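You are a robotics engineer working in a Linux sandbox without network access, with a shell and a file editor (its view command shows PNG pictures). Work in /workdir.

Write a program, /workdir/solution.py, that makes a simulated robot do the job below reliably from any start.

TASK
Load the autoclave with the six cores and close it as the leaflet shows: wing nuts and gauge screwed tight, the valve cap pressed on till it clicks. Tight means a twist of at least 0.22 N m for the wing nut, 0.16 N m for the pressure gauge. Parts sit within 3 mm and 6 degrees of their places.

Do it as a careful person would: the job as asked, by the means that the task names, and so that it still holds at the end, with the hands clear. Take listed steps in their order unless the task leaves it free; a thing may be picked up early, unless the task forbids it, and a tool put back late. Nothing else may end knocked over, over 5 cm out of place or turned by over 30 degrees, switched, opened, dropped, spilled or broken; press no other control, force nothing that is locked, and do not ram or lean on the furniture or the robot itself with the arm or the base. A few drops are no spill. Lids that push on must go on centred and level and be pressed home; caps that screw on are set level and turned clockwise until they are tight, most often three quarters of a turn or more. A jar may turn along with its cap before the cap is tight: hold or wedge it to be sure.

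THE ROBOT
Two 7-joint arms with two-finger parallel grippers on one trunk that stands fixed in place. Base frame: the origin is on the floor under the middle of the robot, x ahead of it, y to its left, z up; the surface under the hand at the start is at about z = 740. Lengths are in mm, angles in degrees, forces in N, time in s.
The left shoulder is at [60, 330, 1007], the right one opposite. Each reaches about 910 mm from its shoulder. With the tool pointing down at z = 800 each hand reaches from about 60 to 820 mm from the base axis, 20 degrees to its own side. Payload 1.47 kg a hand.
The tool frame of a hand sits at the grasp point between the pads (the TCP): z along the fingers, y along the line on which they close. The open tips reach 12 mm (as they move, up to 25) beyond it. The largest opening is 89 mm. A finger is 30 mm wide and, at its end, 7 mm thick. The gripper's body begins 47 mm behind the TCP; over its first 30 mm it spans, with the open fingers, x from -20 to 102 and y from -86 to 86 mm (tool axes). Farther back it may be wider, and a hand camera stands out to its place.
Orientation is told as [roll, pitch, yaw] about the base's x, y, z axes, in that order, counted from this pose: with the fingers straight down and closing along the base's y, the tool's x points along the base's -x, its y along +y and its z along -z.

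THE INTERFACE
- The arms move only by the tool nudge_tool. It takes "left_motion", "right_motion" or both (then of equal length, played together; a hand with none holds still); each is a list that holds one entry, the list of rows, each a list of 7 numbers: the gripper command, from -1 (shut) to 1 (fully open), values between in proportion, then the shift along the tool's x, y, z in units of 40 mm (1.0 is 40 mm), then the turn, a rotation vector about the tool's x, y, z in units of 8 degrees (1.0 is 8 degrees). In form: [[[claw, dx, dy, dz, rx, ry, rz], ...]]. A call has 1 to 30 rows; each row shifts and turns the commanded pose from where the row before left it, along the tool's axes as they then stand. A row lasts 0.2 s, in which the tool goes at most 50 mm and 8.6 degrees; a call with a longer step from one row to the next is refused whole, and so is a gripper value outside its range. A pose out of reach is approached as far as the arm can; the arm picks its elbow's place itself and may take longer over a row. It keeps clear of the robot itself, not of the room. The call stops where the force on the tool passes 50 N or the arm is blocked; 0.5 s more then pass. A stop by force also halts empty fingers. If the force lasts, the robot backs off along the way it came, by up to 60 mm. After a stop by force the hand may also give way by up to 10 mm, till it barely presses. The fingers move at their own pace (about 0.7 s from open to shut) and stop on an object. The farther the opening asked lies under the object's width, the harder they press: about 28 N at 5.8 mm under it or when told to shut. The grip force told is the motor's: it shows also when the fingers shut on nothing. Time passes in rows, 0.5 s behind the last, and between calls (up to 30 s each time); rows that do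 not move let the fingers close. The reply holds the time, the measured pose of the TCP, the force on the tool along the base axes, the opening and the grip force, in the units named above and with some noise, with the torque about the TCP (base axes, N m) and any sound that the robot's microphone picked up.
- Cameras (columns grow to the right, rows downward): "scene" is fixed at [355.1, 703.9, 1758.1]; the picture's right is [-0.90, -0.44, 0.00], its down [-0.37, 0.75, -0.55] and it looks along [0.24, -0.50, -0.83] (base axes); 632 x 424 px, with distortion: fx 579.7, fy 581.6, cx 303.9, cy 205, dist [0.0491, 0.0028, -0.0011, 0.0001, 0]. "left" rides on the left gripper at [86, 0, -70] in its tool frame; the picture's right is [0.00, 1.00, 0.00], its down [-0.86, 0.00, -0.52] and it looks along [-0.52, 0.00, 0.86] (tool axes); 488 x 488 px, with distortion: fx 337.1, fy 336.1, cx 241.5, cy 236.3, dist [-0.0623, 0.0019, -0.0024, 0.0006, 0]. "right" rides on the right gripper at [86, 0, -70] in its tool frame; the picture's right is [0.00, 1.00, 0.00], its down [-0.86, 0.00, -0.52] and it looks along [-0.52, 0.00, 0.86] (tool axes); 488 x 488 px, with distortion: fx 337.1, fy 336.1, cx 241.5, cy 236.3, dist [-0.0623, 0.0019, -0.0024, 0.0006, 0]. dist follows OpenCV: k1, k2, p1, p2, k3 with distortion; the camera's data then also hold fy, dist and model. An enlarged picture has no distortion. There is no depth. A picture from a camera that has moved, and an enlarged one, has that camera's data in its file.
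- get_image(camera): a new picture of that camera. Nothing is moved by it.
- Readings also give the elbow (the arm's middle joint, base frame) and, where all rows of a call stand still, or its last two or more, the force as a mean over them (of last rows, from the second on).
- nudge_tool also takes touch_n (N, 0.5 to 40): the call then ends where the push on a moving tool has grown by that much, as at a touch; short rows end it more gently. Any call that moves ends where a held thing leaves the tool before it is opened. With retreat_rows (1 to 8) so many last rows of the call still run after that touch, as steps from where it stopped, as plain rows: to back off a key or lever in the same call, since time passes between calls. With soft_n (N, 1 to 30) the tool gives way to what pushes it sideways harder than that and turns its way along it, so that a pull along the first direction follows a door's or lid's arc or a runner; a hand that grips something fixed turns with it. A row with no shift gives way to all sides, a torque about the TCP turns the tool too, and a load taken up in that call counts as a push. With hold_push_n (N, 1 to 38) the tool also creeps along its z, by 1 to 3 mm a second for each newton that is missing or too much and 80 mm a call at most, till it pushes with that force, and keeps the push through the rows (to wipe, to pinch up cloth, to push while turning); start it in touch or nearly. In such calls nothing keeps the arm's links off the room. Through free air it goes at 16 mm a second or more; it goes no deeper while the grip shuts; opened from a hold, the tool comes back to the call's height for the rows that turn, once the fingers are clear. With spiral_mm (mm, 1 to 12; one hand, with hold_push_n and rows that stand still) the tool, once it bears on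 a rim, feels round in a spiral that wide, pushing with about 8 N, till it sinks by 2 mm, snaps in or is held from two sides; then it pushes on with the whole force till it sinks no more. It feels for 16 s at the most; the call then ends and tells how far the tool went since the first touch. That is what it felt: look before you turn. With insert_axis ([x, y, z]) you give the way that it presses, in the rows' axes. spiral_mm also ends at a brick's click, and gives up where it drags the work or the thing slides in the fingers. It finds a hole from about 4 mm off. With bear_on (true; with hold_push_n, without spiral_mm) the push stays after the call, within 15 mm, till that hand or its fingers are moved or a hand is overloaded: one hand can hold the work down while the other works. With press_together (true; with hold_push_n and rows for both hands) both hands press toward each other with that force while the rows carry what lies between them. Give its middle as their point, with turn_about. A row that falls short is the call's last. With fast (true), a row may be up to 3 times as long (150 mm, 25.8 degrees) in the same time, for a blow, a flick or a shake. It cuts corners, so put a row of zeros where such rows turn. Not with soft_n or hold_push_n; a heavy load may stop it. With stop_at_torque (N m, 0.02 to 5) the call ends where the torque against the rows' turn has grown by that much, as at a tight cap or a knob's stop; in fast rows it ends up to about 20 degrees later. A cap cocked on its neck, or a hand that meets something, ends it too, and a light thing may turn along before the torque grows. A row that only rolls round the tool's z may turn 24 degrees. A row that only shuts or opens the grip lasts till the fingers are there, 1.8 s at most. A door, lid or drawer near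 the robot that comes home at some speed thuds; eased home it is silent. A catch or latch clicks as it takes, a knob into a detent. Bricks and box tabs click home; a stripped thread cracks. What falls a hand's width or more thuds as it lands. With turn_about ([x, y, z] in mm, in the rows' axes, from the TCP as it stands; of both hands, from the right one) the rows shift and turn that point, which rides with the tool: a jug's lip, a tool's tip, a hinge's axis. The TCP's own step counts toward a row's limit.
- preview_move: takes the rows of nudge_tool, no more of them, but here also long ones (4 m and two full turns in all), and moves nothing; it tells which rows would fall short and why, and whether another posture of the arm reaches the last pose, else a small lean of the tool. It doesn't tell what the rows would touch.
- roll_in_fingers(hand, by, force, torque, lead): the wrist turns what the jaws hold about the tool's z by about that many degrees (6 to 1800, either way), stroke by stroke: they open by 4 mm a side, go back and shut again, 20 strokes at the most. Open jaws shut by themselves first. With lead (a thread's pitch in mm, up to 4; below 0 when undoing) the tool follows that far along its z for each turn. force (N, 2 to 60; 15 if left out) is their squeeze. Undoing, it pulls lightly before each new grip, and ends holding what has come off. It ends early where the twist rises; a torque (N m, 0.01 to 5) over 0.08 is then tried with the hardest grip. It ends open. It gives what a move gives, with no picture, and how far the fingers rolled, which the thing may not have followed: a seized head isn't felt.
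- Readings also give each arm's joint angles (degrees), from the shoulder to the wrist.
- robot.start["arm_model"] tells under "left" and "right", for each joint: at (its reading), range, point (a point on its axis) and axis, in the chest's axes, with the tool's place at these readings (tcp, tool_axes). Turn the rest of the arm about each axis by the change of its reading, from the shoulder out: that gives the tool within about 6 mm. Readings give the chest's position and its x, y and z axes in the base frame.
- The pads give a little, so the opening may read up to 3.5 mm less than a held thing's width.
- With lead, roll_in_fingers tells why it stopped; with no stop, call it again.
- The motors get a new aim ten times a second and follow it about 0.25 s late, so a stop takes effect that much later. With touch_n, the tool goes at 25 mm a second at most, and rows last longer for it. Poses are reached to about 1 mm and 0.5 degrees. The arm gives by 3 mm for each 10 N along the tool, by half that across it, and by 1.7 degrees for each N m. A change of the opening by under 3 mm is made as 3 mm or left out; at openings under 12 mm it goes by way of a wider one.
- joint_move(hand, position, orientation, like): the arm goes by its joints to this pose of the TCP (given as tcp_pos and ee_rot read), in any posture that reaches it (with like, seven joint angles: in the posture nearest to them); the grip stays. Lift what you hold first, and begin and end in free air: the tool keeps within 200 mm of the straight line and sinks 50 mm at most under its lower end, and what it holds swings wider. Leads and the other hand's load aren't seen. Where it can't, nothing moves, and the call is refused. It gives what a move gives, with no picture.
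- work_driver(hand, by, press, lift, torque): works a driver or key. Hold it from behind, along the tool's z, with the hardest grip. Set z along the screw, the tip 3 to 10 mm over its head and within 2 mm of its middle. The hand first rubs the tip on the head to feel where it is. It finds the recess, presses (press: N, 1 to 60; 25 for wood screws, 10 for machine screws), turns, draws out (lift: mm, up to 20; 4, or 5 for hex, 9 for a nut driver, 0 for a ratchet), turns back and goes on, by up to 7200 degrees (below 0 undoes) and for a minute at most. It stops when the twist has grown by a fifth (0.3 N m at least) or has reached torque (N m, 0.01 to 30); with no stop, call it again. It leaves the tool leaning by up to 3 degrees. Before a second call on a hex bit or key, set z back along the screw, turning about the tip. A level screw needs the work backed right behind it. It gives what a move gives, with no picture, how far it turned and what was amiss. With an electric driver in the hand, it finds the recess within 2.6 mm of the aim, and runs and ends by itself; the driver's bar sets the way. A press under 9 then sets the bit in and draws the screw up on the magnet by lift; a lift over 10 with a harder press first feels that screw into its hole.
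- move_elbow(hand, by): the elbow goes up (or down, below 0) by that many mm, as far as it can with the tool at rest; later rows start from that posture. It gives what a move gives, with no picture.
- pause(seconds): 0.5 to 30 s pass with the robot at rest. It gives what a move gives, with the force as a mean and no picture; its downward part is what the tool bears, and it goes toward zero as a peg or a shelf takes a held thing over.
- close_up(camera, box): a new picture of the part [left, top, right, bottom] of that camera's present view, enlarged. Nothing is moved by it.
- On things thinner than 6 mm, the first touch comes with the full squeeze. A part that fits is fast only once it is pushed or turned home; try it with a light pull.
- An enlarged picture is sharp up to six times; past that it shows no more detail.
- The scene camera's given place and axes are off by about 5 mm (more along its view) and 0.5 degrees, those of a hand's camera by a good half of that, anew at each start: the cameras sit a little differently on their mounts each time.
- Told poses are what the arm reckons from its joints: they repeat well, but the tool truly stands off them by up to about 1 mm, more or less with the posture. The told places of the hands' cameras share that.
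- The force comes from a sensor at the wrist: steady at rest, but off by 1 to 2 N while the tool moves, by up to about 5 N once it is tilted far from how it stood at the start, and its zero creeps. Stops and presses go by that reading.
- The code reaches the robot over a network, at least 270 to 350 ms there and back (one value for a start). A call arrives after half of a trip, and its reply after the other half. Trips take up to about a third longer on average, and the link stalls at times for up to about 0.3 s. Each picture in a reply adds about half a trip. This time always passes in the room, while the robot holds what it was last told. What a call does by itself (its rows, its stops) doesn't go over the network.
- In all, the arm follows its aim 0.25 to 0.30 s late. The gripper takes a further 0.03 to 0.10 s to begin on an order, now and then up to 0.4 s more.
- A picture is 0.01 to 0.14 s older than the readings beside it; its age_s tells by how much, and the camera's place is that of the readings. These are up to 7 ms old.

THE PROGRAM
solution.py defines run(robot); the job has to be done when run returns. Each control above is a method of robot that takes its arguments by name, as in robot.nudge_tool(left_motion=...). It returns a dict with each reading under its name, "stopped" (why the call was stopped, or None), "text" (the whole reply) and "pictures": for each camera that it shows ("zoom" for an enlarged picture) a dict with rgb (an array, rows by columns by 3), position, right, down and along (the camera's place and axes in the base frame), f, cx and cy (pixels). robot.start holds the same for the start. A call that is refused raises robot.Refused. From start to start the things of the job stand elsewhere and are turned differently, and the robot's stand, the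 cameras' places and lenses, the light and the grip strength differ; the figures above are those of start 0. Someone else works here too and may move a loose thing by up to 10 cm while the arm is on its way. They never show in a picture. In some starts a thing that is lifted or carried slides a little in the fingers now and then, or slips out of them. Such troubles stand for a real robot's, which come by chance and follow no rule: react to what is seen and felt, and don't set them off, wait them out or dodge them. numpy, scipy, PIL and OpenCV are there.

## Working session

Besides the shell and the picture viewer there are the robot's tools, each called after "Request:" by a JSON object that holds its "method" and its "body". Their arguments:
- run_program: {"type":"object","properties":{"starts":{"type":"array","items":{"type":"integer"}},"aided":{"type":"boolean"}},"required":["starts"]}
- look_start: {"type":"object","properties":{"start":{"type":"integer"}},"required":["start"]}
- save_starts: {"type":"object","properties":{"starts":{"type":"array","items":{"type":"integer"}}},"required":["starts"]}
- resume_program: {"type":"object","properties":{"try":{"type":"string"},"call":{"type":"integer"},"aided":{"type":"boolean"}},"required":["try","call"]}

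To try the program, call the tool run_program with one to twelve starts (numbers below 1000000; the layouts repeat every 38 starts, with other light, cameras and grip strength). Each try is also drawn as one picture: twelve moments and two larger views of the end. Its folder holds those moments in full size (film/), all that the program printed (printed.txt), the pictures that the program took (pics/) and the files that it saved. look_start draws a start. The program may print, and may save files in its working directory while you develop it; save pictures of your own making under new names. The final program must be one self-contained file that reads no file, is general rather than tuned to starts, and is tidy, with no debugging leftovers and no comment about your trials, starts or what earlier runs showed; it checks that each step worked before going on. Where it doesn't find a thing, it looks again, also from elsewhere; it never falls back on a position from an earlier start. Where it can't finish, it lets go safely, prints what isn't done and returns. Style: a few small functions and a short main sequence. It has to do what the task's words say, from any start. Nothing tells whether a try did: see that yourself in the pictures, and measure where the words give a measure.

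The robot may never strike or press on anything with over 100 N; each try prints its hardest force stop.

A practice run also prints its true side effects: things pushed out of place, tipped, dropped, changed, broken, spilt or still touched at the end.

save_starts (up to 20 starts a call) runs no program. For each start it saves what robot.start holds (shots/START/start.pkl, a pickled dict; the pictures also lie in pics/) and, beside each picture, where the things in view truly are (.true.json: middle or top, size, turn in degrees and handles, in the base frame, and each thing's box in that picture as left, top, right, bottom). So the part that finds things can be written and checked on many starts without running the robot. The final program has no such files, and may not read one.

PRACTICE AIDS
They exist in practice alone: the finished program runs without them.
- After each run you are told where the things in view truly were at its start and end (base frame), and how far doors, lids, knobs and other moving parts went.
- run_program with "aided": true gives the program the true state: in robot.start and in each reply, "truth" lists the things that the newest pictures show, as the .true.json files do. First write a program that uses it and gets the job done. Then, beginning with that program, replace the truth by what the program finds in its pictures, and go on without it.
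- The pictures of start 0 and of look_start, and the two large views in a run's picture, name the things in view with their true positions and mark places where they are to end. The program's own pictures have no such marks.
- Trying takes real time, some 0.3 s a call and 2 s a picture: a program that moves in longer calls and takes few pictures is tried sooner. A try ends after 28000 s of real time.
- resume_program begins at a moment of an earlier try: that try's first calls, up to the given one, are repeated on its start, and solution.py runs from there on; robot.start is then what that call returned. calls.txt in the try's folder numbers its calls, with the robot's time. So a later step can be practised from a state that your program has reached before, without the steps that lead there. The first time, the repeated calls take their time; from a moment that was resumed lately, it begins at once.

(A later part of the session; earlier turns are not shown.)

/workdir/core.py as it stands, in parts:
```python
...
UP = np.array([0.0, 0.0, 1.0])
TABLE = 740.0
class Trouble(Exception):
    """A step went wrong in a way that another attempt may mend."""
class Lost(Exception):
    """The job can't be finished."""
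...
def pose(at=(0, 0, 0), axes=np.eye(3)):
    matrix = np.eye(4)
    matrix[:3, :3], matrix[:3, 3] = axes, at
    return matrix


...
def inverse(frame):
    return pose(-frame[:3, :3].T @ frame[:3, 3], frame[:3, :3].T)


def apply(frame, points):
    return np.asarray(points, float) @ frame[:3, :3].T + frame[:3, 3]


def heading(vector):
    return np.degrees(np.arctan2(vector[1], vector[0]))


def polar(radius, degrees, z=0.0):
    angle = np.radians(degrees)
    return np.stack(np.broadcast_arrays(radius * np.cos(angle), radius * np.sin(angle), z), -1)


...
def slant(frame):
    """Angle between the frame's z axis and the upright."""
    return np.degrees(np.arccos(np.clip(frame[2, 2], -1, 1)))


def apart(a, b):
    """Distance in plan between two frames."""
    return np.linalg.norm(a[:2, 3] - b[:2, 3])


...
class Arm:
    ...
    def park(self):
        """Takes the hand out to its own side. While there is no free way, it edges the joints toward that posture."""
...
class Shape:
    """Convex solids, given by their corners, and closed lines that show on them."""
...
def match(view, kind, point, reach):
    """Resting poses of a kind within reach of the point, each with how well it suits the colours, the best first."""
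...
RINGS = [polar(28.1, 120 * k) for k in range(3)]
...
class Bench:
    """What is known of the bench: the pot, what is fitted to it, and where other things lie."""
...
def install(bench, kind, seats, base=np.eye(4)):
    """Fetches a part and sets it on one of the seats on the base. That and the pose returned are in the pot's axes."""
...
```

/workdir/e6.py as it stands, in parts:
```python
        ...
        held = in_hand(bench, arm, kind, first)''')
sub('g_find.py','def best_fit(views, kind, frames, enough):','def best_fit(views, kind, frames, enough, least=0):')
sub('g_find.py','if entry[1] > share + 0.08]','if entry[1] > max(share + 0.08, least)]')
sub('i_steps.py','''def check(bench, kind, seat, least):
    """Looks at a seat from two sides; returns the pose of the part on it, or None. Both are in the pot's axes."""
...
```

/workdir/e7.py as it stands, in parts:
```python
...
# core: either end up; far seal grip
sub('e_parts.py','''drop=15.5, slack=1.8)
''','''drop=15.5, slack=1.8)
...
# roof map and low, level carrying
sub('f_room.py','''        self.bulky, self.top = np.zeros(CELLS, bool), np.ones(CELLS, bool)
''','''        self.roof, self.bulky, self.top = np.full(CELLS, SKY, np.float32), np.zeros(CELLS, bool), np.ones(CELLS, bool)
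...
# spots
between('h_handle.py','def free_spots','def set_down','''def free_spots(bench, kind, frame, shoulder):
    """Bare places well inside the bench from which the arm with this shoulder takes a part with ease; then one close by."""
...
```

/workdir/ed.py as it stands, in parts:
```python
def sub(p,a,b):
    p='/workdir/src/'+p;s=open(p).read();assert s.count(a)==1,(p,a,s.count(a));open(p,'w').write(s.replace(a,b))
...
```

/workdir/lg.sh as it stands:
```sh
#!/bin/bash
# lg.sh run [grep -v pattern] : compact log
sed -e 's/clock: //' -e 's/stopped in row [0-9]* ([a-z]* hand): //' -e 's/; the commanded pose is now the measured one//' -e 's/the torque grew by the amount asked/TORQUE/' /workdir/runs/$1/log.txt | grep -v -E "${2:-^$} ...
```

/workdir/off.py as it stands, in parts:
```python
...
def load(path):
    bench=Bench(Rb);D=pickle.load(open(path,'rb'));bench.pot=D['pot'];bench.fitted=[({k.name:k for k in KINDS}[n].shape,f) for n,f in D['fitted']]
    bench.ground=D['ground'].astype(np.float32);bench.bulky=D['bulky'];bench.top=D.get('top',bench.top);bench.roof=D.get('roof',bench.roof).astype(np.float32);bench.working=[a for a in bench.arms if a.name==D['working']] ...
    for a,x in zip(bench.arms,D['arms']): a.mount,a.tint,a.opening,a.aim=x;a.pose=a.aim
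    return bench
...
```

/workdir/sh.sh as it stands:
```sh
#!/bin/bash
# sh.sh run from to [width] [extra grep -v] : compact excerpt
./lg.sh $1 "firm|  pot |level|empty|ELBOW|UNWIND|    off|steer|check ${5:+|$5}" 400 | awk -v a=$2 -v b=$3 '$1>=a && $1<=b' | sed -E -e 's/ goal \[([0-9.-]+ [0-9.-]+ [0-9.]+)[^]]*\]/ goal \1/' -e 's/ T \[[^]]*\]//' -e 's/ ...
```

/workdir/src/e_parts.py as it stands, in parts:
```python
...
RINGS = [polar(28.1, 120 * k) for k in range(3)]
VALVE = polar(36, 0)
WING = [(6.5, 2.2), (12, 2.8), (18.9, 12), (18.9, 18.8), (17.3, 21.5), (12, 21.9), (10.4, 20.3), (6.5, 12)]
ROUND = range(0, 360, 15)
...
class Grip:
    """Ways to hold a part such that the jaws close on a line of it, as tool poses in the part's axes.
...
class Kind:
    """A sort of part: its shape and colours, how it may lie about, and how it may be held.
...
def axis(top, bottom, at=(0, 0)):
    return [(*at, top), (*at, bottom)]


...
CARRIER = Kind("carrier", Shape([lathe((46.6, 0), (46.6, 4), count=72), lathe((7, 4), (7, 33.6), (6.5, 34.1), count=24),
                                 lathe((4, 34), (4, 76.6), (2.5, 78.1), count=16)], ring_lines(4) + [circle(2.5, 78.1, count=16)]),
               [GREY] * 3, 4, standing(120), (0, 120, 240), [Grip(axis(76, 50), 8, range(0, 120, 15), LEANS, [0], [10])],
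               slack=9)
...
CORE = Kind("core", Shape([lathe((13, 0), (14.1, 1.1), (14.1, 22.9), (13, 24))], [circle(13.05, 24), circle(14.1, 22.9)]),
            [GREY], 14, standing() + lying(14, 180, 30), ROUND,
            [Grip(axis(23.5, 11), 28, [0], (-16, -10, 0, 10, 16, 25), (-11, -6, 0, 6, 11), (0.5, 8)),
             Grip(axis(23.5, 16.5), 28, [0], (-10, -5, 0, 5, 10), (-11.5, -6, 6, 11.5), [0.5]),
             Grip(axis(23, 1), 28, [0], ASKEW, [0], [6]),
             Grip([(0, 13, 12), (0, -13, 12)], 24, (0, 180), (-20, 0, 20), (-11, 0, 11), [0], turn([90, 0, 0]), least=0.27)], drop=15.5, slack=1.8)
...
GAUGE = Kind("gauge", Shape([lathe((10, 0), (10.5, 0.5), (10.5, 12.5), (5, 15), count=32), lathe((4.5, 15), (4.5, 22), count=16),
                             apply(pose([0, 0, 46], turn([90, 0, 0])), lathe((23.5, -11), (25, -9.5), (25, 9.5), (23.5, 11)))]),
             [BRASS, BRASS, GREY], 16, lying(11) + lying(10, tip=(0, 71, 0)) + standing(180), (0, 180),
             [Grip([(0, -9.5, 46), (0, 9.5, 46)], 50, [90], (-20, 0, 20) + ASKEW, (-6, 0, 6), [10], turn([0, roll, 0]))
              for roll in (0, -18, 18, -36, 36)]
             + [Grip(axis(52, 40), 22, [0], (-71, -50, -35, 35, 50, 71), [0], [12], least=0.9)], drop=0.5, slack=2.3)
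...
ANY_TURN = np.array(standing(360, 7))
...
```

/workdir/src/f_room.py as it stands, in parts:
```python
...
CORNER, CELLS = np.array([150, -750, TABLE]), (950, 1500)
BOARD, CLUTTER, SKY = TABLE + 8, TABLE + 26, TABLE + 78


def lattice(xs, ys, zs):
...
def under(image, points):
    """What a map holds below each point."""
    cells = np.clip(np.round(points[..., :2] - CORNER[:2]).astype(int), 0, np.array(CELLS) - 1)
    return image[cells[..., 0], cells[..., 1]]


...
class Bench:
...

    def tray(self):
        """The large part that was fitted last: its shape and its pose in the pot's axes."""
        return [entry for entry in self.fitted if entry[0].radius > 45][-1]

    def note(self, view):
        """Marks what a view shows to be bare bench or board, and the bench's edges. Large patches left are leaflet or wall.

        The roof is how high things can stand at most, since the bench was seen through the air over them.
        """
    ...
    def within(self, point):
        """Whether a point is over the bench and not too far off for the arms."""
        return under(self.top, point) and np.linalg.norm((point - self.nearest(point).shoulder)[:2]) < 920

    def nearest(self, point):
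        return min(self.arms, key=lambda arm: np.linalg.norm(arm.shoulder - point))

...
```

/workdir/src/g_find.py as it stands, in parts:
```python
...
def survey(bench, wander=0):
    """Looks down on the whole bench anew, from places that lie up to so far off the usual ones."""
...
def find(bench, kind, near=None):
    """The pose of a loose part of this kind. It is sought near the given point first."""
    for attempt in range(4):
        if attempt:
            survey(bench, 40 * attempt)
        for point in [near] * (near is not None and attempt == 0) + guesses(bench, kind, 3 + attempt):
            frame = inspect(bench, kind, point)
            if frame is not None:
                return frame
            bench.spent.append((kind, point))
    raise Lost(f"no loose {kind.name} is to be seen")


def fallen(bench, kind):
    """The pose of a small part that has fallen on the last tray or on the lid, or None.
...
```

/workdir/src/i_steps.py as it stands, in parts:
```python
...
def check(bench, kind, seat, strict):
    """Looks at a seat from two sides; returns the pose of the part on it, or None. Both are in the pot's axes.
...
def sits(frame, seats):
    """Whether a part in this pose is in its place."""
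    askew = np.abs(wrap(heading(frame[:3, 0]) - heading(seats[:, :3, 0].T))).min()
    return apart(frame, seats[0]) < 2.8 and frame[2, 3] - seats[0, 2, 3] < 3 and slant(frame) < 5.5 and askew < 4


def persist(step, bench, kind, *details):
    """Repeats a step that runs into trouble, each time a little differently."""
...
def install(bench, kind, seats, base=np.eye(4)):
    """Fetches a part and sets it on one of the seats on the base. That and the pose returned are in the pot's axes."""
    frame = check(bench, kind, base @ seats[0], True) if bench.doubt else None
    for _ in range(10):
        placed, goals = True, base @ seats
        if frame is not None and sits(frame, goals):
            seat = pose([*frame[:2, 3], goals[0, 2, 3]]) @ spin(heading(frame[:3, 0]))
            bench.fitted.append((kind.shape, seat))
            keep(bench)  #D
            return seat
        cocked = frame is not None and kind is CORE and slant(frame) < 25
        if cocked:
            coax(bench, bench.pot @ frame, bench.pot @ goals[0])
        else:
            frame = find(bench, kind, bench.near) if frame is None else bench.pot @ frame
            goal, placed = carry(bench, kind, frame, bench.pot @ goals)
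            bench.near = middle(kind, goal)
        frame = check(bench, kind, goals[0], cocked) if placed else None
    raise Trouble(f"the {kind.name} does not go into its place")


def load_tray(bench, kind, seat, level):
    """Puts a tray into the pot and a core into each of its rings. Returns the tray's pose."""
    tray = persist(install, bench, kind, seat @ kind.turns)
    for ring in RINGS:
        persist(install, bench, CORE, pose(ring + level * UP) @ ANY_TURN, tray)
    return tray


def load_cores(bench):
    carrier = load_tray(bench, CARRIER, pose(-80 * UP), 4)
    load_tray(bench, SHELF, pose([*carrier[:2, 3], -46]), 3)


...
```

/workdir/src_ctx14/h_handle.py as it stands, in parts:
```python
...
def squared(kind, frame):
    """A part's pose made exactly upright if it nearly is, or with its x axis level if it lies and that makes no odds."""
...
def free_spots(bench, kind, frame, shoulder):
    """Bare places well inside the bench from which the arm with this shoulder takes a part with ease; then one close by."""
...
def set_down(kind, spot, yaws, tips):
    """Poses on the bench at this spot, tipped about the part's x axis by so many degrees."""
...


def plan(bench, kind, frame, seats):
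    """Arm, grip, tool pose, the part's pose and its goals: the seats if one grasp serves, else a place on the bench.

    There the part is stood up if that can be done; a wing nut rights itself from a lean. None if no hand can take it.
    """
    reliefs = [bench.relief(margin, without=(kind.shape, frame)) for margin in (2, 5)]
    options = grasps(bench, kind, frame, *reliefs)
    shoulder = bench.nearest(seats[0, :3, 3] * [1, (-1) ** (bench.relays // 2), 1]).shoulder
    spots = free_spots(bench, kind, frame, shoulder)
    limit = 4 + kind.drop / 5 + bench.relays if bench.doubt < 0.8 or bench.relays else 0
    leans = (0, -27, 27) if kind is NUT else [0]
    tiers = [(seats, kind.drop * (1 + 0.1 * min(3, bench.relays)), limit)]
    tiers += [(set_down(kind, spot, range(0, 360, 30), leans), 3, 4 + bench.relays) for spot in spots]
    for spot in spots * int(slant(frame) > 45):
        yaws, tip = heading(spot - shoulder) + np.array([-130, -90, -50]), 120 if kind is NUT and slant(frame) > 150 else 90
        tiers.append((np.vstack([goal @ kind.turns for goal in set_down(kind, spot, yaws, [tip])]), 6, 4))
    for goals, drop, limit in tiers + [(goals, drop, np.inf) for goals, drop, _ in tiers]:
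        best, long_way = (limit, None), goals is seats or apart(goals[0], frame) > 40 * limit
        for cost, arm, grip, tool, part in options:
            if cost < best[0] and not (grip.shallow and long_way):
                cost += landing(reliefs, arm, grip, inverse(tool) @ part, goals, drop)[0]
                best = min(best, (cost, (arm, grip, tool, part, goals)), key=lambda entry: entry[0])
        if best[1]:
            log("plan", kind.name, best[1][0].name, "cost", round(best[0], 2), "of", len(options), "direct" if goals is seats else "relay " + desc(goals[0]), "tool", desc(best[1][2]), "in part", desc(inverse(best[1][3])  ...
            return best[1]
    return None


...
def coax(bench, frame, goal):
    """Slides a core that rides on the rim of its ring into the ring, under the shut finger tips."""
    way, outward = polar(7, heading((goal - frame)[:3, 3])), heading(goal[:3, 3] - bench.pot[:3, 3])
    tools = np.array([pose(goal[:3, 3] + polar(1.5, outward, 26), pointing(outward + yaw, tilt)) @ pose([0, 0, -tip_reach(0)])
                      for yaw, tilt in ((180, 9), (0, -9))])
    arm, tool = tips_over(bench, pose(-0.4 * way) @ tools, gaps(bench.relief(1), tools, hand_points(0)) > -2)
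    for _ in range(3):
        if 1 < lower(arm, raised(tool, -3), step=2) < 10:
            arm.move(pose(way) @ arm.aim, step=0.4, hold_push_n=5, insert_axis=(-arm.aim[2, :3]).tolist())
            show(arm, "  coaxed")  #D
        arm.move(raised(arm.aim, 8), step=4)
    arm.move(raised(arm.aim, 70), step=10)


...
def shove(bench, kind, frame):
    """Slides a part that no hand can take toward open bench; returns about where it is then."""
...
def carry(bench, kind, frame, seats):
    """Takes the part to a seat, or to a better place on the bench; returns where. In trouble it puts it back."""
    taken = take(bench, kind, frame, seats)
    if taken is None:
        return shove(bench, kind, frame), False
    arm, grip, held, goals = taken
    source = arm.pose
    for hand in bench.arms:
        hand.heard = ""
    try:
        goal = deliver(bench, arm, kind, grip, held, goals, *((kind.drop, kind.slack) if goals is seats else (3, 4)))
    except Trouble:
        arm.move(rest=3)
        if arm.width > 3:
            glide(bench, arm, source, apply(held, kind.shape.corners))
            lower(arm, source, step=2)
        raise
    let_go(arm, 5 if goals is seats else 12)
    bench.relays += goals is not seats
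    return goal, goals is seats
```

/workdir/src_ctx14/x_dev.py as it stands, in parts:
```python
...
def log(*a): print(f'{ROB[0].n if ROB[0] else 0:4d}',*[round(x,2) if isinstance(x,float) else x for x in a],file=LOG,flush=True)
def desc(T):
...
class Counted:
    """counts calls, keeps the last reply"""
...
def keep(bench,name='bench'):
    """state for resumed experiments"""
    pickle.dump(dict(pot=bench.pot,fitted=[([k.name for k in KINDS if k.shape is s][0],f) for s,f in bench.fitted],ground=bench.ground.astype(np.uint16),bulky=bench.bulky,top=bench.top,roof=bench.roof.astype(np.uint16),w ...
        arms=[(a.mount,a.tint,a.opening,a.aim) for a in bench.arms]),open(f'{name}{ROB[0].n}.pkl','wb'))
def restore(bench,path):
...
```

```bash
cd /workdir && python3 - <<'E'
from ed import *
sub('f_room.py','''    def tray(self):
        """The large part that was fitted last: its shape and its pose in the pot's axes."""
        return [entry for entry in self.fitted if entry[0].radius > 45][-1]
''','''    def tray(self):
        """The large part that was fitted last: its shape and its pose in the pot's axes."""
        return [entry for entry in self.fitted if entry[0].radius > SMALL][-1]

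    def off_tray(self, point):
        """The way in plan from the middle of that part to a point."""
        return (point - apply(self.pot, self.tray()[1][:3, 3]))[:2]
''')
sub('f_room.py','''BOARD, CLUTTER, SKY = TABLE + 8, TABLE + 26, TABLE + 78
''','''BOARD, CLUTTER, SKY = TABLE + 8, TABLE + 26, TABLE + 78
SMALL = 45  # a part of less than this radius can fall into the pot
''')
sub('f_room.py','''        """Whether a point is over the bench and not too far off for the arms."""
        return under(self.top, point) and np.linalg.norm((point - self.nearest(point).shoulder)[:2]) < 920
''','''        """Whether a point is over the bench, off the load and not too far off for the arms."""
        clear = not self.fitted or np.linalg.norm(self.off_tray(point)) > SMALL
        return clear and under(self.top, point) and np.linalg.norm((point - self.nearest(point).shoulder)[:2]) < 920
''')
sub('g_find.py','''    for attempt in range(4):
        if attempt:
            survey(bench, 40 * attempt)
''','''    for attempt in range(4):
        if kind.shape.radius < SMALL and (attempt or near is not None and np.linalg.norm(bench.off_tray(near)) < 130):
            frame = fallen(bench, kind)
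            if frame is not None:
                return frame
        if attempt:
            survey(bench, 40 * attempt)
''')
sub('h_handle.py','''heading(goal[:3, 3] - bench.pot[:3, 3])
    tools = np.array([pose(goal''','''heading(bench.off_tray(goal[:3, 3]))
    tools = np.array([pose(goal''')
sub('h_handle.py','''    limit = 4 + kind.drop / 5 + bench.relays if bench.doubt < 0.8 or bench.relays else 0
''','''    regrip = bench.doubt > 0.8 or kind is GAUGE and slant(frame) > 45
    limit = 0 if regrip and not bench.relays else 4 + kind.drop / 5 + bench.relays
''')
sub('h_handle.py','''    if taken is None:
        return shove(bench, kind, frame), False
''','''    if taken is None:
        return (lift_out if kind is CORE and apart(frame, bench.pot) < SMALL else shove)(bench, kind, frame), False
''')
sub('i_steps.py','''    for _ in range(10):
        placed, goals = True, base @ seats
''','''    for attempt in range(10):
        goals = base @ seats
''')
sub('i_steps.py','''        cocked = frame is not None and kind is CORE and slant(frame) < 25
''','''        placed = cocked = frame is not None and kind is CORE and slant(frame) < 25 and attempt + 3 * bench.doubt < 5
''')
sub('i_steps.py','''def load_tray(bench, kind, seat, level):''','''def move_load(bench, seats, *strays):
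    """Carries the carrier by its rod, with all that is on it, to one of these seats. Returns how that moved the load."""
    load, bench.fitted = bench.fitted, []
    carrier = bench.pot @ load[0][1]
    parts = [(shape, inverse(carrier) @ frame) for shape, frame in [(shape, bench.pot @ seat) for shape, seat in load] + list(strays)]
    shape = Shape([apply(frame, solid) for shape, frame in parts for solid in shape.solids],
                  [apply(frame, rim) for shape, frame in parts for rim in shape.rims])
    low = 67 if len(load) > 4 else 54
    kind = Kind("loaded carrier", shape, [], 0, [], [0], [Grip(axis(77, low), 8, ROUND, range(-10, 11, 5), [0], [38.5 - low / 2])], slack=9)
    try:
        goal = carry(bench, kind, carrier, seats)[0]
        seen = check(bench, kind, inverse(bench.pot) @ goal, False)
    finally:
        bench.fitted = load
    if seen is None:
        raise Lost("the loaded carrier is not where it was set down")
    shift = squared(kind, seen) @ inverse(load[0][1])
    for _, seat in load:
        seat[:] = shift @ seat
    return bench.pot @ shift @ inverse(bench.pot)


def lift_out(bench, kind, frame):
    """Stands the carrier on the bench, since no hand gets at a part that lies in the pot. Returns where that is then."""
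    spot = free_spots(bench, CARRIER, bench.pot, bench.nearest(bench.pot[:3, 3]).shoulder)[0]
    return move_load(bench, set_down(CARRIER, spot, range(0, 360, 30), [0]), (kind.shape, frame)) @ frame


def put_back(bench, kind, seats):
    """Returns the carrier to its seat, if it had to come out."""
    for _ in range(4):
        if sits(bench.fitted[0][1], seats):
            return
        move_load(bench, bench.pot @ seats)
    raise Trouble(f"the {kind.name} does not go back into its place")


def load_tray(bench, kind, seat, level):''')
sub('i_steps.py','''@ ANY_TURN, tray)
    return tray''','''@ ANY_TURN, tray)
        persist(put_back, bench, CARRIER, FLOOR @ CARRIER.turns)
    return tray''')
sub('i_steps.py','''CARRIER, pose(-80 * UP), 4)''','''CARRIER, FLOOR, 4)''')
sub('e_parts.py','''VALVE = polar(36, 0)
''','''VALVE, FLOOR = polar(36, 0), pose(-80 * UP)
''')
E
./mk.sh y9; grep -n "SPILT\|MODE" runs/051_start{0,3,8,10,12}/log.txt; ls runs/051_start{3,8,10,12}/bench*; ./sh.sh 050_start85 340 380 170 | grep -v "off\|steer\|miss"; ls runs/050_start85/bench*
```

```text
runs/051_start0/log.txt:4:  75 MODE 1
runs/051_start0/log.txt:95: 232 SPILT core
runs/051_start3/log.txt:4:  75 MODE 0
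runs/051_start3/log.txt:47: 146 SPILT core
runs/051_start8/log.txt:4:  75 MODE 0
runs/051_start8/log.txt:78: 194 SPILT core
runs/051_start10/log.txt:4:  75 MODE 0
runs/051_start10/log.txt:72: 189 SPILT core
runs/051_start12/log.txt:4:  75 MODE 1
runs/051_start12/log.txt:143: 303 SPILT core
runs/051_start10/bench115.pkl
runs/051_start10/bench162.pkl
runs/051_start10/bench189.pkl
runs/051_start12/bench114.pkl
runs/051_start12/bench184.pkl
runs/051_start12/bench227.pkl
runs/051_start12/bench276.pkl
runs/051_start12/bench303.pkl
runs/051_start3/bench119.pkl
runs/051_start3/bench146.pkl
runs/051_start8/bench109.pkl
runs/051_start8/bench168.pkl
runs/051_start8/bench194.pkl
 343 tray [-0.8 0.1 -46.0 sl0.0@0 hx1.0] -> [-0.7 0.1 -46.0 sl0.0@25 hx1.1] 0.8 core in tray [27.12 0.12 3.88]
 346 inspect core [287.61 112.46 752. ] score 0.91 [288.6 114.5 740.0 sl0.0@0 hx0.0]
 349 fit [288.4 114.0 740.0 sl0.4@73 hx-2.2] 0.9
 349 plan core left cost 1.1 of 174 direct tool [279.3 111.9 784.7 sl175.0@-167 hx-167.2] in part [-9.4 0.0 44.7 sl175.0@-180 hx-180.0]
 352 hover [288.9 114.2 740.0 sl0.5@26 hx-2.3] 0.87
 358 shut left [280.9 111.8 784.7 sl175.2@-165 hx-167.5] err [ 1.1 -0.26 0.59] w 27.7 F [-0.24 0.12 0.51] 681.6
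 362 in hand [-11.8 0.6 46.0 sl175.2@-10 hx179.7] 0.95
 367 !! the held thing left the tool
 367 set: rise -3.0 gap 24.2 part [483.0 33.3 821.6 sl0.0@-29 hx127.1] goal 483.1 33.6 797.4 left [487.8 26.9 868.5 sl175.2@-44 hx-53.2] w 0.0 F [ 0.1 -0.5 0.2] 696.7 the
 368 TROUBLE the core has left the hand
runs/050_start85/bench114.pkl
runs/050_start85/bench156.pkl
runs/050_start85/bench209.pkl
runs/050_start85/bench258.pkl
runs/050_start85/bench306.pkl
runs/050_start85/bench343.pkl
```

```bash
cd /workdir && sed -n '368,370p' runs/050_start85/calls.txt | cut -c1-150; cat > src/y18.py <<'E'


CASES = [('050_start85', 343, 368), ('051_start3', 146, 146), ('051_start8', 194, 194), ('051_start10', 189, 189), ('051_start12', 303, 303), ('051_start0', 232, 232)]


def run(robot):
    import re
    def clock(name, call):
        line = [l for l in open(f'/workdir/runs/{name}/calls.txt') if re.match(rf'\s*{call}\b', l)][0]
        return min(abs(float(x) - robot.start['clock']) for x in re.findall(r'\d+\.\d+', line)[:1])
    name, kept, call = min(CASES, key=lambda c: clock(c[0], c[2]))
    bench = Bench(Counted(robot))
    restore(bench, f'/workdir/runs/{name}/bench{kept}.pkl')
    for arm in bench.arms:
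        arm.aim = arm.pose
    log('CASE', name)
    shape, tray = bench.tray()
    done = len(bench.fitted) - 1 - [s for s, _ in bench.fitted].index(shape)
    level = 4 if shape is CARRIER.shape else 3
    first = [True]
    def again(bench, kind, *details):
        if first:
            first.clear()
            raise Trouble('dropped')
        return install(bench, kind, *details)
    try:
        persist(again, bench, CORE, pose(RINGS[done] + level * UP) @ ANY_TURN, tray)
        persist(put_back, bench, CARRIER, FLOOR @ CARRIER.turns)
        log('DONE', [desc(f) for _, f in bench.fitted])
    except Lost as e:
        log('LOST', e)
    bench.working.park()
E
sed -i 's/    pickle.dump(dict(pot=bench.pot,fitted=/    pickle.dump(dict(pot=bench.pot,fitted=/' src/x_dev.py; ./mk.sh y18
```

```text
368 698.1 s nudge_tool
369 699.4 s nudge_tool
370 701.4 s nudge_tool
```

Request:
{"method": "resume_program", "body": {"try": "050_start85", "call": 368}}

```text
start 85: the program ran to its end; ended at 913 s after 110 calls; force stops 0; side effects: none; picture: runs/052_start85/film.png
truly, at the start (base frame, mm): lower carrier middle [436.0, 203.0, 779.0], turned 179.0 degrees; core shelf middle [321.0, -5.0, 754.0], turned 164.0 degrees; concrete core middle [584.0, 223.0, 752.0], turned 48.0 degrees; concrete core middle [446.0, 351.0, 752.0], turned -87.0 degrees; concrete core middle [288.0, 115.0, 752.0], turned -85.0 degrees; concrete core middle [467.0, 298.0, 752.0], turned 38.0 degrees; concrete core middle [326.0, 346.0, 752.0], turned -58.0 degrees; concrete core middle [343.0, 117.0, 752.0], turned 100.0 degrees; red seal middle [627.0, 332.0, 744.0], turned 176.0 degrees; autoclave lid middle [640.0, -187.0, 760.0], turned -72.0 degrees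; thick washer middle [345.0, -165.0, 757.0], turned -90.0 degrees; thick washer middle [345.0, -215.0, 757.0], turned -90.0 degrees; thick washer middle [345.0, -265.0, 757.0], turned -90.0 degrees; thick washer middle [345.0, -315.0, 757.0], turned -90.0 degrees; wing nut middle [288.0, -267.0, 748.0], turned 47.0 degrees; wing nut middle [444.0, -293.0, 748.0], turned 98.0 degrees
truly, at the end (base frame, mm): lower carrier middle [497.0, 10.0, 799.0], turned -90.0 degrees; core shelf middle [498.0, 10.0, 808.0], turned -89.0 degrees; concrete core middle [525.0, 11.0, 810.0], turned 14.0 degrees; concrete core middle [484.0, 34.0, 776.0], turned -76.0 degrees; concrete core middle [483.0, 35.0, 810.0], turned 65.0 degrees; concrete core middle [467.0, 298.0, 752.0], turned 38.0 degrees; concrete core middle [526.0, 9.0, 776.0], turned 102.0 degrees; concrete core middle [484.0, -14.0, 776.0], turned 141.0 degrees; red seal middle [627.0, 332.0, 744.0], turned 176.0 degrees; autoclave lid middle [640.0, -187.0, 760.0], turned -72.0 degrees; thick washer middle [345.0, -165.0, 757.0], turned -90.0 degrees; thick washer middle [345.0, -215.0, 757.0], turned -90.0 degrees; thick washer middle [345.0, -265.0, 757.0], turned -90.0 degrees; thick washer middle [345.0, -315.0, 757.0], turned -90.0 degrees; wing nut middle [288.0, -267.0, 748.0], turned 47.0 degrees; wing nut middle [444.0, -293.0, 748.0], turned 98.0 degrees
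```

```bash
cd /workdir && ./sh.sh 052_start85 0 200 200 | grep -v "off\|steer\|miss"
```

```text
 0 CASE 050_start85
 0 TROUBLE dropped
 17 fallen core [-19.5 18.4 -27.4 sl83.6@26 hx116.1] 0.7 102 179 [1.48]
 17 plan core right cost 1.56 of 8 relay [525.0 220.0 754.1 sl90.0@127 hx-143.3] tool [488.5 28.5 841.9 sl163.7@-41 hx-65.4] in part [-11.4 -26.1 11.8 sl90.0@90 hx-180.0]
 22 hover [477.9 28.2 812.1 sl82.9@28 hx118.4] 0.66
 26 shut right [488.2 28.2 841.7 sl163.8@-42 hx-65.6] err [ 0.51 -0.55 0.07] w 25.1 F [-0.21 -0.11 -0.33] 753.7
 30 in hand [-12.5 -11.3 25.4 sl87.3@88 hx178.4] 0.61
 36 set: rise -3.0 gap 0.5 part [525.3 220.6 754.6 sl90.1@-153 hx116.7] goal 525.0 220.0 754.1 right [524.3 199.4 776.5 sl164.7@127 hx-64.9] w 25.1 F [-0.3 -0.4 0.3] 771.0 TOUCH
 45 inspect core [514.28 214.61 754.1 ] score 0.88 [503.9 215.6 754.0 sl90.0@30 hx120.0]
 48 fit [503.6 217.0 754.1 sl90.4@23 hx113.0] 0.99
 48 plan core left cost 3.87 of 58 relay [525.0 220.0 740.0 sl0.0@0 hx0.0] tool [501.4 213.3 772.8 sl121.2@32 hx0.7] in part [-18.8 -2.4 27.6 sl148.0@-0 hx-180.0]
 51 hover [502.7 216.3 753.9 sl90.0@23 hx112.8] 0.99
 55 shut left [500.5 213.4 773.1 sl121.2@32 hx1.0] err [-0.03 0.81 0.32] w 27.7 F [1.18 0.27 1.03] 812.8
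 59 in hand [-0.7 0.9 33.2 sl147.0@-179 hx-179.9] 0.98
 65 set: rise 2.1 gap 1.6 part [524.9 220.3 741.6 sl0.3@-90 hx150.3] goal 525.0 220.0 740.0 left [541.5 211.5 769.0 sl146.8@149 hx-29.1] w 27.7 F [0.3 1.3 1. ] 831.9 TOUCH
 72 inspect core [525. 220. 752.] score 0.92 [524.0 222.0 740.0 sl0.0@0 hx0.0]
 75 fit [524.0 221.5 740.0 sl0.3@98 hx-1.5] 0.88
 75 plan core left cost 0.72 of 162 direct tool [529.3 224.4 773.6 sl180.0@0 hx28.5] in part [-6.0 -0.0 33.6 sl180.0@0 hx-180.0]
 78 hover [523.8 221.1 740.0 sl0.2@-158 hx-0.4] 0.91
 82 shut left [528.6 223.8 774.1 sl179.8@-61 hx28.7] err [-0.39 -0.09 0.56] w 28.1 F [-0.45 -0.13 -0.02] 864.8
 86 in hand [-3.9 0.5 33.1 sl179.2@-134 hx-179.8] 0.94
 96 set: rise 3.6 gap 1.2 part [483.1 34.2 798.8 sl0.1@-29 hx120.3] goal 483.1 33.8 797.5 left [485.5 30.6 831.8 sl179.2@81 hx-59.5] w 27.7 F [-0.6 -0.1 1.2] 888.3 TOUCH
 108 tray [-0.7 0.1 -46.0 sl0.0@25 hx1.1] -> [-0.7 0.2 -46.0 sl0.0@1 hx0.8] 0.78 core in tray [-14.43 25.26 4.03]
 108 DONE ['[-0.2 -0.4 -80.1 sl0.0@143 hx0.4]', '[28.1 -0.4 -76.0 sl0.0@0 hx-0.8]', '[-13.6 23.3 -76.1 sl0.0@0 hx0.0]', '[-14.1 -23.9 -76.1 sl0.0@0 hx4.7]', '[-0.7 0.2 -46.0 sl0.0@1 hx0.8]', '[26.4 0.
```

Request:
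{"method": "resume_program", "body": {"try": "051_start8", "call": 194}}

```text
start 8: the program ran to its end; ended at 610 s after 125 calls; force stops 0; side effects: none; picture: runs/053_start8/film.png
truly, at the start (base frame, mm): lower carrier middle [585.0, 128.0, 779.0], turned 3.0 degrees; core shelf middle [386.0, 127.0, 754.0], turned 115.0 degrees; concrete core middle [347.0, 234.0, 752.0], turned 177.0 degrees; concrete core middle [472.0, 251.0, 752.0], turned -65.0 degrees; concrete core middle [401.0, 302.0, 752.0], turned -17.0 degrees; concrete core middle [413.0, 386.0, 752.0], turned -114.0 degrees; concrete core middle [687.0, 124.0, 752.0], turned 30.0 degrees; concrete core middle [335.0, 314.0, 752.0], turned -166.0 degrees; red seal middle [649.0, 373.0, 744.0], turned -89.0 degrees; autoclave lid middle [525.0, -246.0, 760.0], turned -175.0 degrees; thick washer middle [337.0, -191.0, 757.0], turned -94.0 degrees; thick washer middle [333.0, -241.0, 757.0], turned -94.0 degrees; thick washer middle [329.0, -291.0, 757.0], turned -94.0 degrees; thick washer middle [326.0, -341.0, 757.0], turned -94.0 degrees; wing nut middle [392.0, -27.0, 748.0], turned -8.0 degrees; wing nut middle [685.0, -232.0, 748.0], turned 52.0 degrees
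truly, at the end (base frame, mm): lower carrier middle [498.0, -41.0, 799.0], turned 31.0 degrees; core shelf middle [386.0, 127.0, 754.0], turned 115.0 degrees; concrete core middle [347.0, 234.0, 752.0], turned 177.0 degrees; concrete core middle [472.0, 251.0, 752.0], turned -65.0 degrees; concrete core middle [401.0, 302.0, 752.0], turned -17.0 degrees; concrete core middle [526.0, -41.0, 776.0], turned 148.0 degrees; concrete core middle [483.0, -18.0, 776.0], turned 46.0 degrees; concrete core middle [335.0, 314.0, 752.0], turned -166.0 degrees; red seal middle [649.0, 373.0, 744.0], turned -89.0 degrees; autoclave lid middle [525.0, -246.0, 760.0], turned -175.0 degrees; thick washer middle [337.0, -191.0, 757.0], turned -94.0 degrees; thick washer middle [333.0, -241.0, 757.0], turned -94.0 degrees; thick washer middle [329.0, -291.0, 757.0], turned -94.0 degrees; thick washer middle [326.0, -341.0, 757.0], turned -94.0 degrees; wing nut middle [392.0, -27.0, 748.0], turned -8.0 degrees; wing nut middle [685.0, -232.0, 748.0], turned 52.0 degrees
```

```bash
cd /workdir && ./sh.sh 053_start8 0 400 200 | grep -v "off\|steer\|miss"
```

```text
 0 CASE 051_start8
 0 TROUBLE dropped
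 18 fallen core [-17.9 37.5 -62.0 sl92.8@-71 hx18.8] 0.74 68 118 [-1.33]
 18 plan loaded carrier right cost 0.12 of 230 direct tool [497.8 -42.1 838.1 sl170.0@105 hx104.8] in part [0.6 -2.2 78.2 sl170.0@105 hx105.0]
 23 hover [497.7 -39.5 759.8 sl0.1@-51 hx0.2] 0.7
 27 shut right [497.8 -42.3 838.3 sl170.0@105 hx104.9] err [-0.62 -0.45 0.26] w 7.7 F [-0.41 -0.28 0.56] 402.4
 31 in hand [-11.3 0.4 77.7 sl170.0@-1 hx104.1] 0.64
 37 set: rise -3.0 gap -0.4 part [585.0 160.5 739.6 sl0.3@-83 hx-90.1] goal 585.0 160.0 740.0 right [582.7 159.8 818.1 sl170.0@17 hx14.2] w 7.7 F [-0.5 0.2 -1.6] 424.1 TOUCH
 55 fallen core [100.3 213.6 -83.1 sl87.4@15 hx104.8] 0.79 40 168 [-1.46]
 55 plan core left cost 3.79 of 16 direct tool [619.3 180.6 779.3 sl144.7@-144 hx4.4] in part [22.0 1.9 22.8 sl125.0@180 hx-180.0]
 60 hover [600.9 170.7 756.7 sl86.0@14 hx104.4] 0.69
 64 shut left [621.6 179.5 779.8 sl144.8@-144 hx4.6] err [ 0.58 -0.38 0.03] w 28.5 F [0.12 0.39 0.55] 486.4
 68 in hand [-9.1 -1.8 32.5 sl121.7@5 hx-179.5] 0.87
 71 in hand [-9.3 -1.4 32.5 sl121.8@5 hx-179.5] 0.9
 80 set: rise 3.1 gap 1.7 part [610.5 173.3 745.6 sl0.4@102 hx63.3] goal 610.0 173.8 743.8 left [621.0 193.6 770.6 sl121.5@-119 hx-109.8] w 28.5 F [ 0.4 -0.3 0.7] 515.9 TOUCH
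 93 tray [86.8 202.0 -99.8 sl0.0@-154 hx-89.9] -> [85.1 200.8 -99.8 sl0.1@-125 hx-91.8] 0.78 core in tray [-14.92 23.6 3.6 ]
 93 plan loaded carrier left cost 0.12 of 145 direct tool [583.9 158.7 818.3 sl180.0@0 hx-62.2] in part [0.0 0.0 78.4 sl180.0@0 hx30.0]
 96 hover [584.1 158.5 740.0 sl0.2@100 hx-92.2] 0.67
 100 shut left [583.8 159.1 817.7 sl179.9@-62 hx-62.1] err [-0.37 0.49 -0.75] w 8.0 F [-0.3 -0.02 0.31] 550.7
 104 in hand [-1.0 1.7 77.7 sl179.9@59 hx31.1] 0.63
 110 set: rise -3.0 gap -0.1 part [497.9 -42.7 760.1 sl0.1@36 hx-0.5] goal 498.2 -41.5 760.2 left [497.9 -40.6 837.8 sl179.9@-59 hx30.6] w 8.0 F [-0.3 -0.2 -1.9] 574.9 TOUCH
 123 DONE ['[0.2 -1.0 -80.2 sl0.0@-38 hx0.6]', '[27.1 1.1 -76.1 sl0.0@-118 hx6.4]', '[-15.0 22.4 -76.2 sl0.1@147 hx7.8]']
```

Request:
{"method": "resume_program", "body": {"try": "051_start12", "call": 303}}

```text
start 12: the program ran to its end; ended at 601 s after 16 calls; force stops 0; side effects: none; picture: runs/054_start12/film.png
truly, at the start (base frame, mm): lower carrier middle [656.0, 174.0, 779.0], turned -7.0 degrees; core shelf middle [477.0, 250.0, 754.0], turned 116.0 degrees; concrete core middle [500.0, 381.0, 752.0], turned 27.0 degrees; concrete core middle [485.0, 145.0, 752.0], turned -154.0 degrees; concrete core middle [414.0, 94.0, 752.0], turned -132.0 degrees; concrete core middle [429.0, 422.0, 752.0], turned -124.0 degrees; concrete core middle [735.0, 18.0, 752.0], turned -101.0 degrees; concrete core middle [367.0, 286.0, 752.0], turned -55.0 degrees; red seal middle [647.0, 376.0, 744.0], turned 95.0 degrees; autoclave lid middle [713.0, -170.0, 760.0], turned 69.0 degrees; thick washer middle [375.0, -143.0, 757.0], turned -98.0 degrees; thick washer middle [368.0, -193.0, 757.0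], turned -98.0 degrees; thick washer middle [361.0, -242.0, 757.0], turned -98.0 degrees; thick washer middle [354.0, -292.0, 757.0], turned -98.0 degrees; wing nut middle [655.0, 63.0, 748.0], turned 30.0 degrees; wing nut middle [582.0, -177.0, 748.0], turned 77.0 degrees
truly, at the end (base frame, mm): lower carrier middle [548.0, 9.0, 799.0], turned 150.0 degrees; core shelf middle [548.0, 10.0, 808.0], turned 31.0 degrees; concrete core middle [500.0, 381.0, 752.0], turned 27.0 degrees; concrete core middle [575.0, 10.0, 810.0], turned 95.0 degrees; concrete core middle [414.0, 94.0, 752.0], turned -132.0 degrees; concrete core middle [533.0, 35.0, 810.0], turned 67.0 degrees; concrete core middle [735.0, 18.0, 752.0], turned -101.0 degrees; concrete core middle [534.0, -16.0, 812.0], turned -118.0 degrees; red seal middle [647.0, 376.0, 744.0], turned 95.0 degrees; autoclave lid middle [713.0, -170.0, 760.0], turned 69.0 degrees; thick washer middle [375.0, -143.0, 757.0], turned -98.0 degrees; thick washer middle [368.0, -193.0, 757.0], turned -98.0 degrees; thick washer middle [361.0, -242.0, 757.0], turned -98.0 degrees; thick washer middle [354.0, -292.0, 757.0], turned -98.0 degrees; wing nut middle [655.0, 63.0, 748.0], turned 30.0 degrees; wing nut middle [582.0, -177.0, 748.0], turned 77.0 degrees
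```

Request:
{"method": "resume_program", "body": {"try": "051_start3", "call": 146}}

```text
start 3: the program ran to its end; ended at 697 s after 201 calls; force stops 0; side effects: none; picture: runs/055_start3/film.png
truly, at the start (base frame, mm): lower carrier middle [746.0, 103.0, 779.0], turned -67.0 degrees; core shelf middle [510.0, 213.0, 754.0], turned -30.0 degrees; concrete core middle [405.0, 314.0, 752.0], turned 107.0 degrees; concrete core middle [523.0, 481.0, 752.0], turned 154.0 degrees; concrete core middle [403.0, 120.0, 752.0], turned -94.0 degrees; concrete core middle [653.0, 393.0, 752.0], turned -37.0 degrees; concrete core middle [535.0, 422.0, 752.0], turned -136.0 degrees; concrete core middle [472.0, 346.0, 752.0], turned -171.0 degrees; red seal middle [666.0, 253.0, 744.0], turned -171.0 degrees; autoclave lid middle [604.0, -215.0, 760.0], turned 178.0 degrees; thick washer middle [433.0, -194.0, 757.0], turned -100.0 degrees; thick washer middle [424.0, -243.0, 757.0], turned -100.0 degrees; thick washer middle [416.0, -292.0, 757.0], turned -100.0 degrees; thick washer middle [407.0, -341.0, 757.0], turned -100.0 degrees; wing nut middle [461.0, 86.0, 748.0], turned 38.0 degrees; wing nut middle [493.0, 31.0, 748.0], turned 131.0 degrees
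truly, at the end (base frame, mm): lower carrier middle [598.0, 9.0, 799.0], turned 150.0 degrees; core shelf middle [510.0, 213.0, 754.0], turned -30.0 degrees; concrete core middle [405.0, 314.0, 752.0], turned 107.0 degrees; concrete core middle [523.0, 481.0, 752.0], turned 154.0 degrees; concrete core middle [403.0, 120.0, 752.0], turned -94.0 degrees; concrete core middle [653.0, 393.0, 752.0], turned -37.0 degrees; concrete core middle [627.0, 9.0, 776.0], turned 50.0 degrees; concrete core middle [472.0, 346.0, 752.0], turned -171.0 degrees; red seal middle [666.0, 253.0, 744.0], turned -171.0 degrees; autoclave lid middle [604.0, -215.0, 760.0], turned 178.0 degrees; thick washer middle [433.0, -194.0, 757.0], turned -100.0 degrees; thick washer middle [424.0, -243.0, 757.0], turned -100.0 degrees; thick washer middle [416.0, -292.0, 757.0], turned -100.0 degrees; thick washer middle [407.0, -341.0, 757.0], turned -100.0 degrees; wing nut middle [461.0, 86.0, 748.0], turned 38.0 degrees; wing nut middle [493.0, 31.0, 748.0], turned 131.0 degrees
```

```bash
cd /workdir && for r in 054_start12 055_start3; do ./sh.sh $r 0 600 170 | grep -v " off\|steer\|miss\|hover"; done
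```

```text
 0 CASE 051_start12
 0 TROUBLE dropped
 14 tray [-0.5 -0.3 -46.0 sl0.0@33 hx1.4] -> [-0.8 -0.5 -46.0 sl0.0@27 hx1.4] 0.65 core in tray [-13.82 -23.3 2.83]
 14 DONE ['[0.2 -1.1 -80.0 sl0.0@0 hx-0.1]', '[-0.8 -0.5 -46.0 sl0.0@27 hx1.4]', '[26.5 0.6 -43.0 sl0.0@0 hx3.6]', '[-15.2 24.7 -43.0 sl0.0@0 hx3.2]', '[-14.1 -24.1 -43.0
 0 CASE 051_start3
 0 TROUBLE dropped
 18 fallen core [7.5 9.5 -63.2 sl88.2@60 hx150.1] 0.78 125 146 [-1.36]
 18 plan loaded carrier left cost 0.12 of 230 direct tool [599.2 8.5 838.7 sl180.0@0 hx73.7] in part [0.0 0.0 78.4 sl180.0@0 hx75.0]
 26 shut left [599.7 8.4 838.0 sl179.8@-106 hx73.9] err [-0.03 0.34 -0.73] w 7.6 F [-1.44 0.5 0.7 ] 320.8
 30 in hand [0.6 -0.1 77.7 sl179.7@155 hx75.5] 0.7
 35 set: rise -3.0 gap 0.4 part [554.8 386.0 740.4 sl0.4@-26 hx-150.1] goal 555.0 385.0 740.0 left [555.2 386.1 818.1 sl179.4@144 hx-74.6] w 7.6 F [ 0. -0.1 -1.6] 343.0 T
 53 fallen core [-52.7 394.8 -90.6 sl93.8@57 hx147.1] 0.65 102 102 [-9.66]
 53 fallen core [-56.0 354.7 -85.9 sl86.5@-1 hx88.6] 0.64 112 159 [-3.37]
 53 plan core left cost 0.8 of 18 relay [540.0 295.0 754.1 sl90.0@136 hx-134.1] tool [553.8 352.2 779.3 sl176.4@-2 hx-91.7] in part [11.0 -24.5 12.0 sl90.0@90 hx0.0]
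 61 shut left [553.3 353.8 779.1 sl176.2@-5 hx-91.7] err [-0.37 -0.07 -0.17] w 28.1 F [ 0.07 -0.08 0.12] 398.8
 78 fallen core [-71.8 374.2 -84.0 sl91.2@-93 hx-3.0] 0.64 140 142 [-2.04]
 78 fallen core [-21.4 374.4 -83.0 sl91.1@-86 hx3.5] 0.64 121 132 [-0.96]
 78 fallen core [-56.8 356.2 -83.9 sl85.2@-2 hx88.3] 0.63 114 179 [-1.36]
 78 plan core left cost 0.89 of 18 relay [600.0 490.0 754.1 sl90.0@157 hx-113.5] tool [552.3 355.9 782.3 sl173.0@-48 hx-92.5] in part [-2.0 -26.8 12.0 sl90.0@110 hx-160.0
 86 shut left [553.8 355.3 782.8 sl172.9@-45 hx-92.4] err [ 0.65 -0.64 0.31] w 28.1 F [ 0.08 -0.05 0.12] 449.1
 103 fallen core [-44.0 367.7 -82.6 sl90.9@-90 hx-0.3] 0.74 112 167 [-0.48]
 103 plan core left cost 3.61 of 13 relay [615.0 490.0 740.0 sl0.0@0 hx0.0] tool [558.0 348.8 776.0 sl120.0@98 hx66.4] in part [-19.0 -2.5 27.4 sl148.0@0 hx-180.0]
 111 shut left [559.4 347.0 776.3 sl119.9@98 hx66.5] err [ 0.42 -0.26 0.16] w 28.1 F [1.15 0.05 2.27] 503.8
 115 in hand [2.0 -0.4 33.6 sl144.6@179 hx-179.9] 0.98
 118 in hand [1.7 -0.5 33.6 sl144.7@179 hx-179.9] 0.97
 123 set: rise 1.1 gap 0.8 part [614.7 491.1 740.7 sl0.3@87 hx90.2] goal 615.0 490.0 740.0 left [614.7 473.2 769.2 sl145.0@91 hx-90.3] w 27.7 F [0.2 0.1 1.2] 527.5 TOUCH
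 133 fallen core [-70.2 374.8 -84.9 sl95.7@-85 hx4.6] 0.67 100 103 [-4.7]
 133 fallen core [-58.9 403.3 -90.3 sl88.2@5 hx95.0] 0.66 85 86 [-7.82]
 133 fallen core [-70.1 374.5 -86.4 sl94.3@-89 hx1.2] 0.63 100 102 [-5.64]
 133 fallen core [-22.6 374.0 -86.8 sl93.6@-89 hx1.1] 0.63 101 106 [-5.73]
 133 fallen core [-28.5 351.8 -87.6 sl92.2@59 hx148.9] 0.62 82 87 [-6.]
 133 fallen core [-23.5 375.0 -86.3 sl92.3@-84 hx6.3] 0.62 96 102 [-4.7]
 133 fallen core [-51.0 393.2 -81.9 sl93.9@61 hx150.5] 0.62 167 171 [-0.98]
 133 fallen core [-31.2 371.1 -80.7 sl94.7@-32 hx57.6] 0.62 156 167 [-0.01]
 133 fallen core [-22.3 361.7 -94.8 sl4.2@73 hx3.0] 0.62 113 124 [0.81]
 133 fallen core [-32.3 367.5 -86.8 sl92.7@-27 hx63.0] 0.61 139 150 [-5.4]
 133 fallen core [-44.6 403.0 -94.7 sl1.7@-120 hx-3.6] 0.59 87 89 [1.45]
 133 fallen core [-33.7 363.4 -82.4 sl96.0@-4 hx86.4] 0.59 152 164 [-2.23]
 133 fallen core [-70.6 364.3 -100.8 sl3.8@-91 hx-1.1] 0.58 67 71 [-5.16]
 133 fallen core [-70.2 365.0 -101.9 sl3.2@-93 hx5.2] 0.58 57 62 [-6.14]
 133 fallen core [-26.4 373.6 -86.7 sl91.9@-69 hx21.4] 0.58 113 120 [-4.9]
 133 fallen core [-45.1 403.7 -103.4 sl2.6@-164 hx-8.4] 0.57 27 29 [-7.54]
 133 fallen core [-26.5 350.9 -85.3 sl92.2@62 hx151.9] 0.57 126 134 [-3.65]
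 133 fallen core [-22.6 363.5 -95.7 sl0.8@161 hx-1.8] 0.57 105 117 [0.68]
 133 fallen core [-25.4 375.5 -81.5 sl92.2@-66 hx23.6] 0.57 125 134 [0.12]
 133 fallen core [-25.4 373.9 -84.5 sl91.2@-67 hx23.2] 0.57 125 136 [-2.51]
 133 fallen core [-56.1 397.6 -89.5 sl88.7@33 hx123.5] 0.56 92 95 [-7.06]
 133 fallen core [-32.2 371.2 -88.7 sl90.6@-30 hx60.3] 0.56 85 91 [-6.42]
 133 fallen core [-45.4 403.5 -102.1 sl3.6@-159 hx-12.1] 0.56 53 55 [-6.4]
 133 fallen core [-76.4 374.0 -83.4 sl97.6@-56 hx34.3] 0.56 117 121 [-3.89]
 133 fallen core [-72.8 374.3 -80.8 sl91.3@-89 hx1.3] 0.56 147 150 [1.14]
 133 fallen core [-33.7 363.5 -82.5 sl95.7@2 hx91.8] 0.55 136 150 [-2.18]
 133 fallen core [-32.3 366.0 -85.9 sl93.9@-31 hx59.5] 0.55 182 190 [-4.96]
 133 fallen core [-33.3 356.6 -89.3 sl88.2@29 hx118.9] 0.55 95 97 [-6.83]
 133 fallen core [-52.1 393.7 -80.8 sl93.1@64 hx153.8] 0.55 181 184 [0.42]
 133 fallen core [-55.8 397.0 -78.9 sl96.1@32 hx122.3] 0.55 167 172 [1.14]
 133 fallen core [-51.0 395.4 -84.2 sl90.5@59 hx149.3] 0.55 160 162 [-1.92]
 133 fallen core [-50.5 412.0 -87.3 sl88.4@-58 hx31.5] 0.54 102 106 [-4.85]
 133 fallen core [-73.7 354.3 -85.9 sl87.3@63 hx153.3] 0.54 112 115 [-3.39]
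 133 fallen core [-27.3 355.2 -81.3 sl91.5@58 hx147.7] 0.53 127 136 [0.58]
 133 fallen core [-51.1 413.0 -86.6 sl89.0@-57 hx32.8] 0.53 98 100 [-4.17]
 133 fallen core [-30.1 368.6 -85.7 sl89.6@-33 hx56.7] 0.52 140 149 [-3.18]
 133 fallen core [-22.3 374.5 -80.7 sl91.9@-86 hx4.0] 0.52 121 133 [1.08]
 133 fallen core [-55.8 398.8 -79.9 sl93.6@32 hx121.6] 0.49 163 167 [1.12]
 133 fallen core [-59.1 402.4 -88.9 sl89.9@2 hx92.1] 0.49 108 110 [-6.46]
 133 fallen core [-22.0 361.9 -97.6 sl2.8@118 hx9.9] 0.47 96 107 [-1.66]
 136 inspect core [615. 490. 752.] score 0.92 [614.0 492.0 740.0 sl0.0@0 hx0.0]
 139 fit [614.7 492.0 739.9 sl0.3@138 hx0.3] 0.9
 139 plan core left cost 0.0 of 87 direct tool [608.9 493.5 773.5 sl180.0@0 hx-14.7] in part [6.0 0.0 33.6 sl180.0@0 hx-180.0]
 146 shut left [609.9 493.2 773.9 sl180.0@0 hx-14.4] err [ 0.8 -0.07 0.27] w 27.7 F [ 0.09 -0.06 -0.08] 573.4
 150 in hand [4.4 1.2 33.2 sl179.6@-136 hx-179.7] 0.91
 155 set: rise -3.0 gap 1.1 part [529.5 371.6 744.4 sl0.4@131 hx-174.4] goal 531.2 371.6 743.3 left [525.1 372.4 777.6 sl179.9@-174 hx5.9] w 27.7 F [ 0. -0.1 0.7] 592.1 T
 167 tray [-44.3 376.8 -100.6 sl0.0@0 hx-149.7] -> [-44.7 376.5 -100.6 sl0.0@-130 hx-150.4] 0.73 core in tray [29.18 -0.86 3.41]
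 167 plan loaded carrier left cost 0.12 of 119 direct tool [555.1 385.3 817.8 sl180.0@0 hx-120.7] in part [0.0 0.0 78.4 sl180.0@0 hx30.0]
 175 shut left [556.2 386.9 818.6 sl179.7@41 hx-120.6] err [0.33 0.84 0.41] w 8.0 F [0.04 0.15 0.12] 631.2
 179 in hand [1.3 1.1 78.8 sl179.4@-127 hx30.2] 0.68
 186 set: rise -3.0 gap -0.7 part [598.1 7.8 759.8 sl0.4@150 hx-0.5] goal 598.6 8.1 760.5 left [596.8 8.0 838.6 sl179.7@165 hx29.7] w 8.0 F [ 0.3 -0.1 -1.7] 659.4 TOUCH
 199 DONE ['[0.4 -0.5 -80.2 sl0.0@-84 hx-0.2]', '[29.6 -1.4 -76.2 sl0.0@-160 hx4.0]']
```

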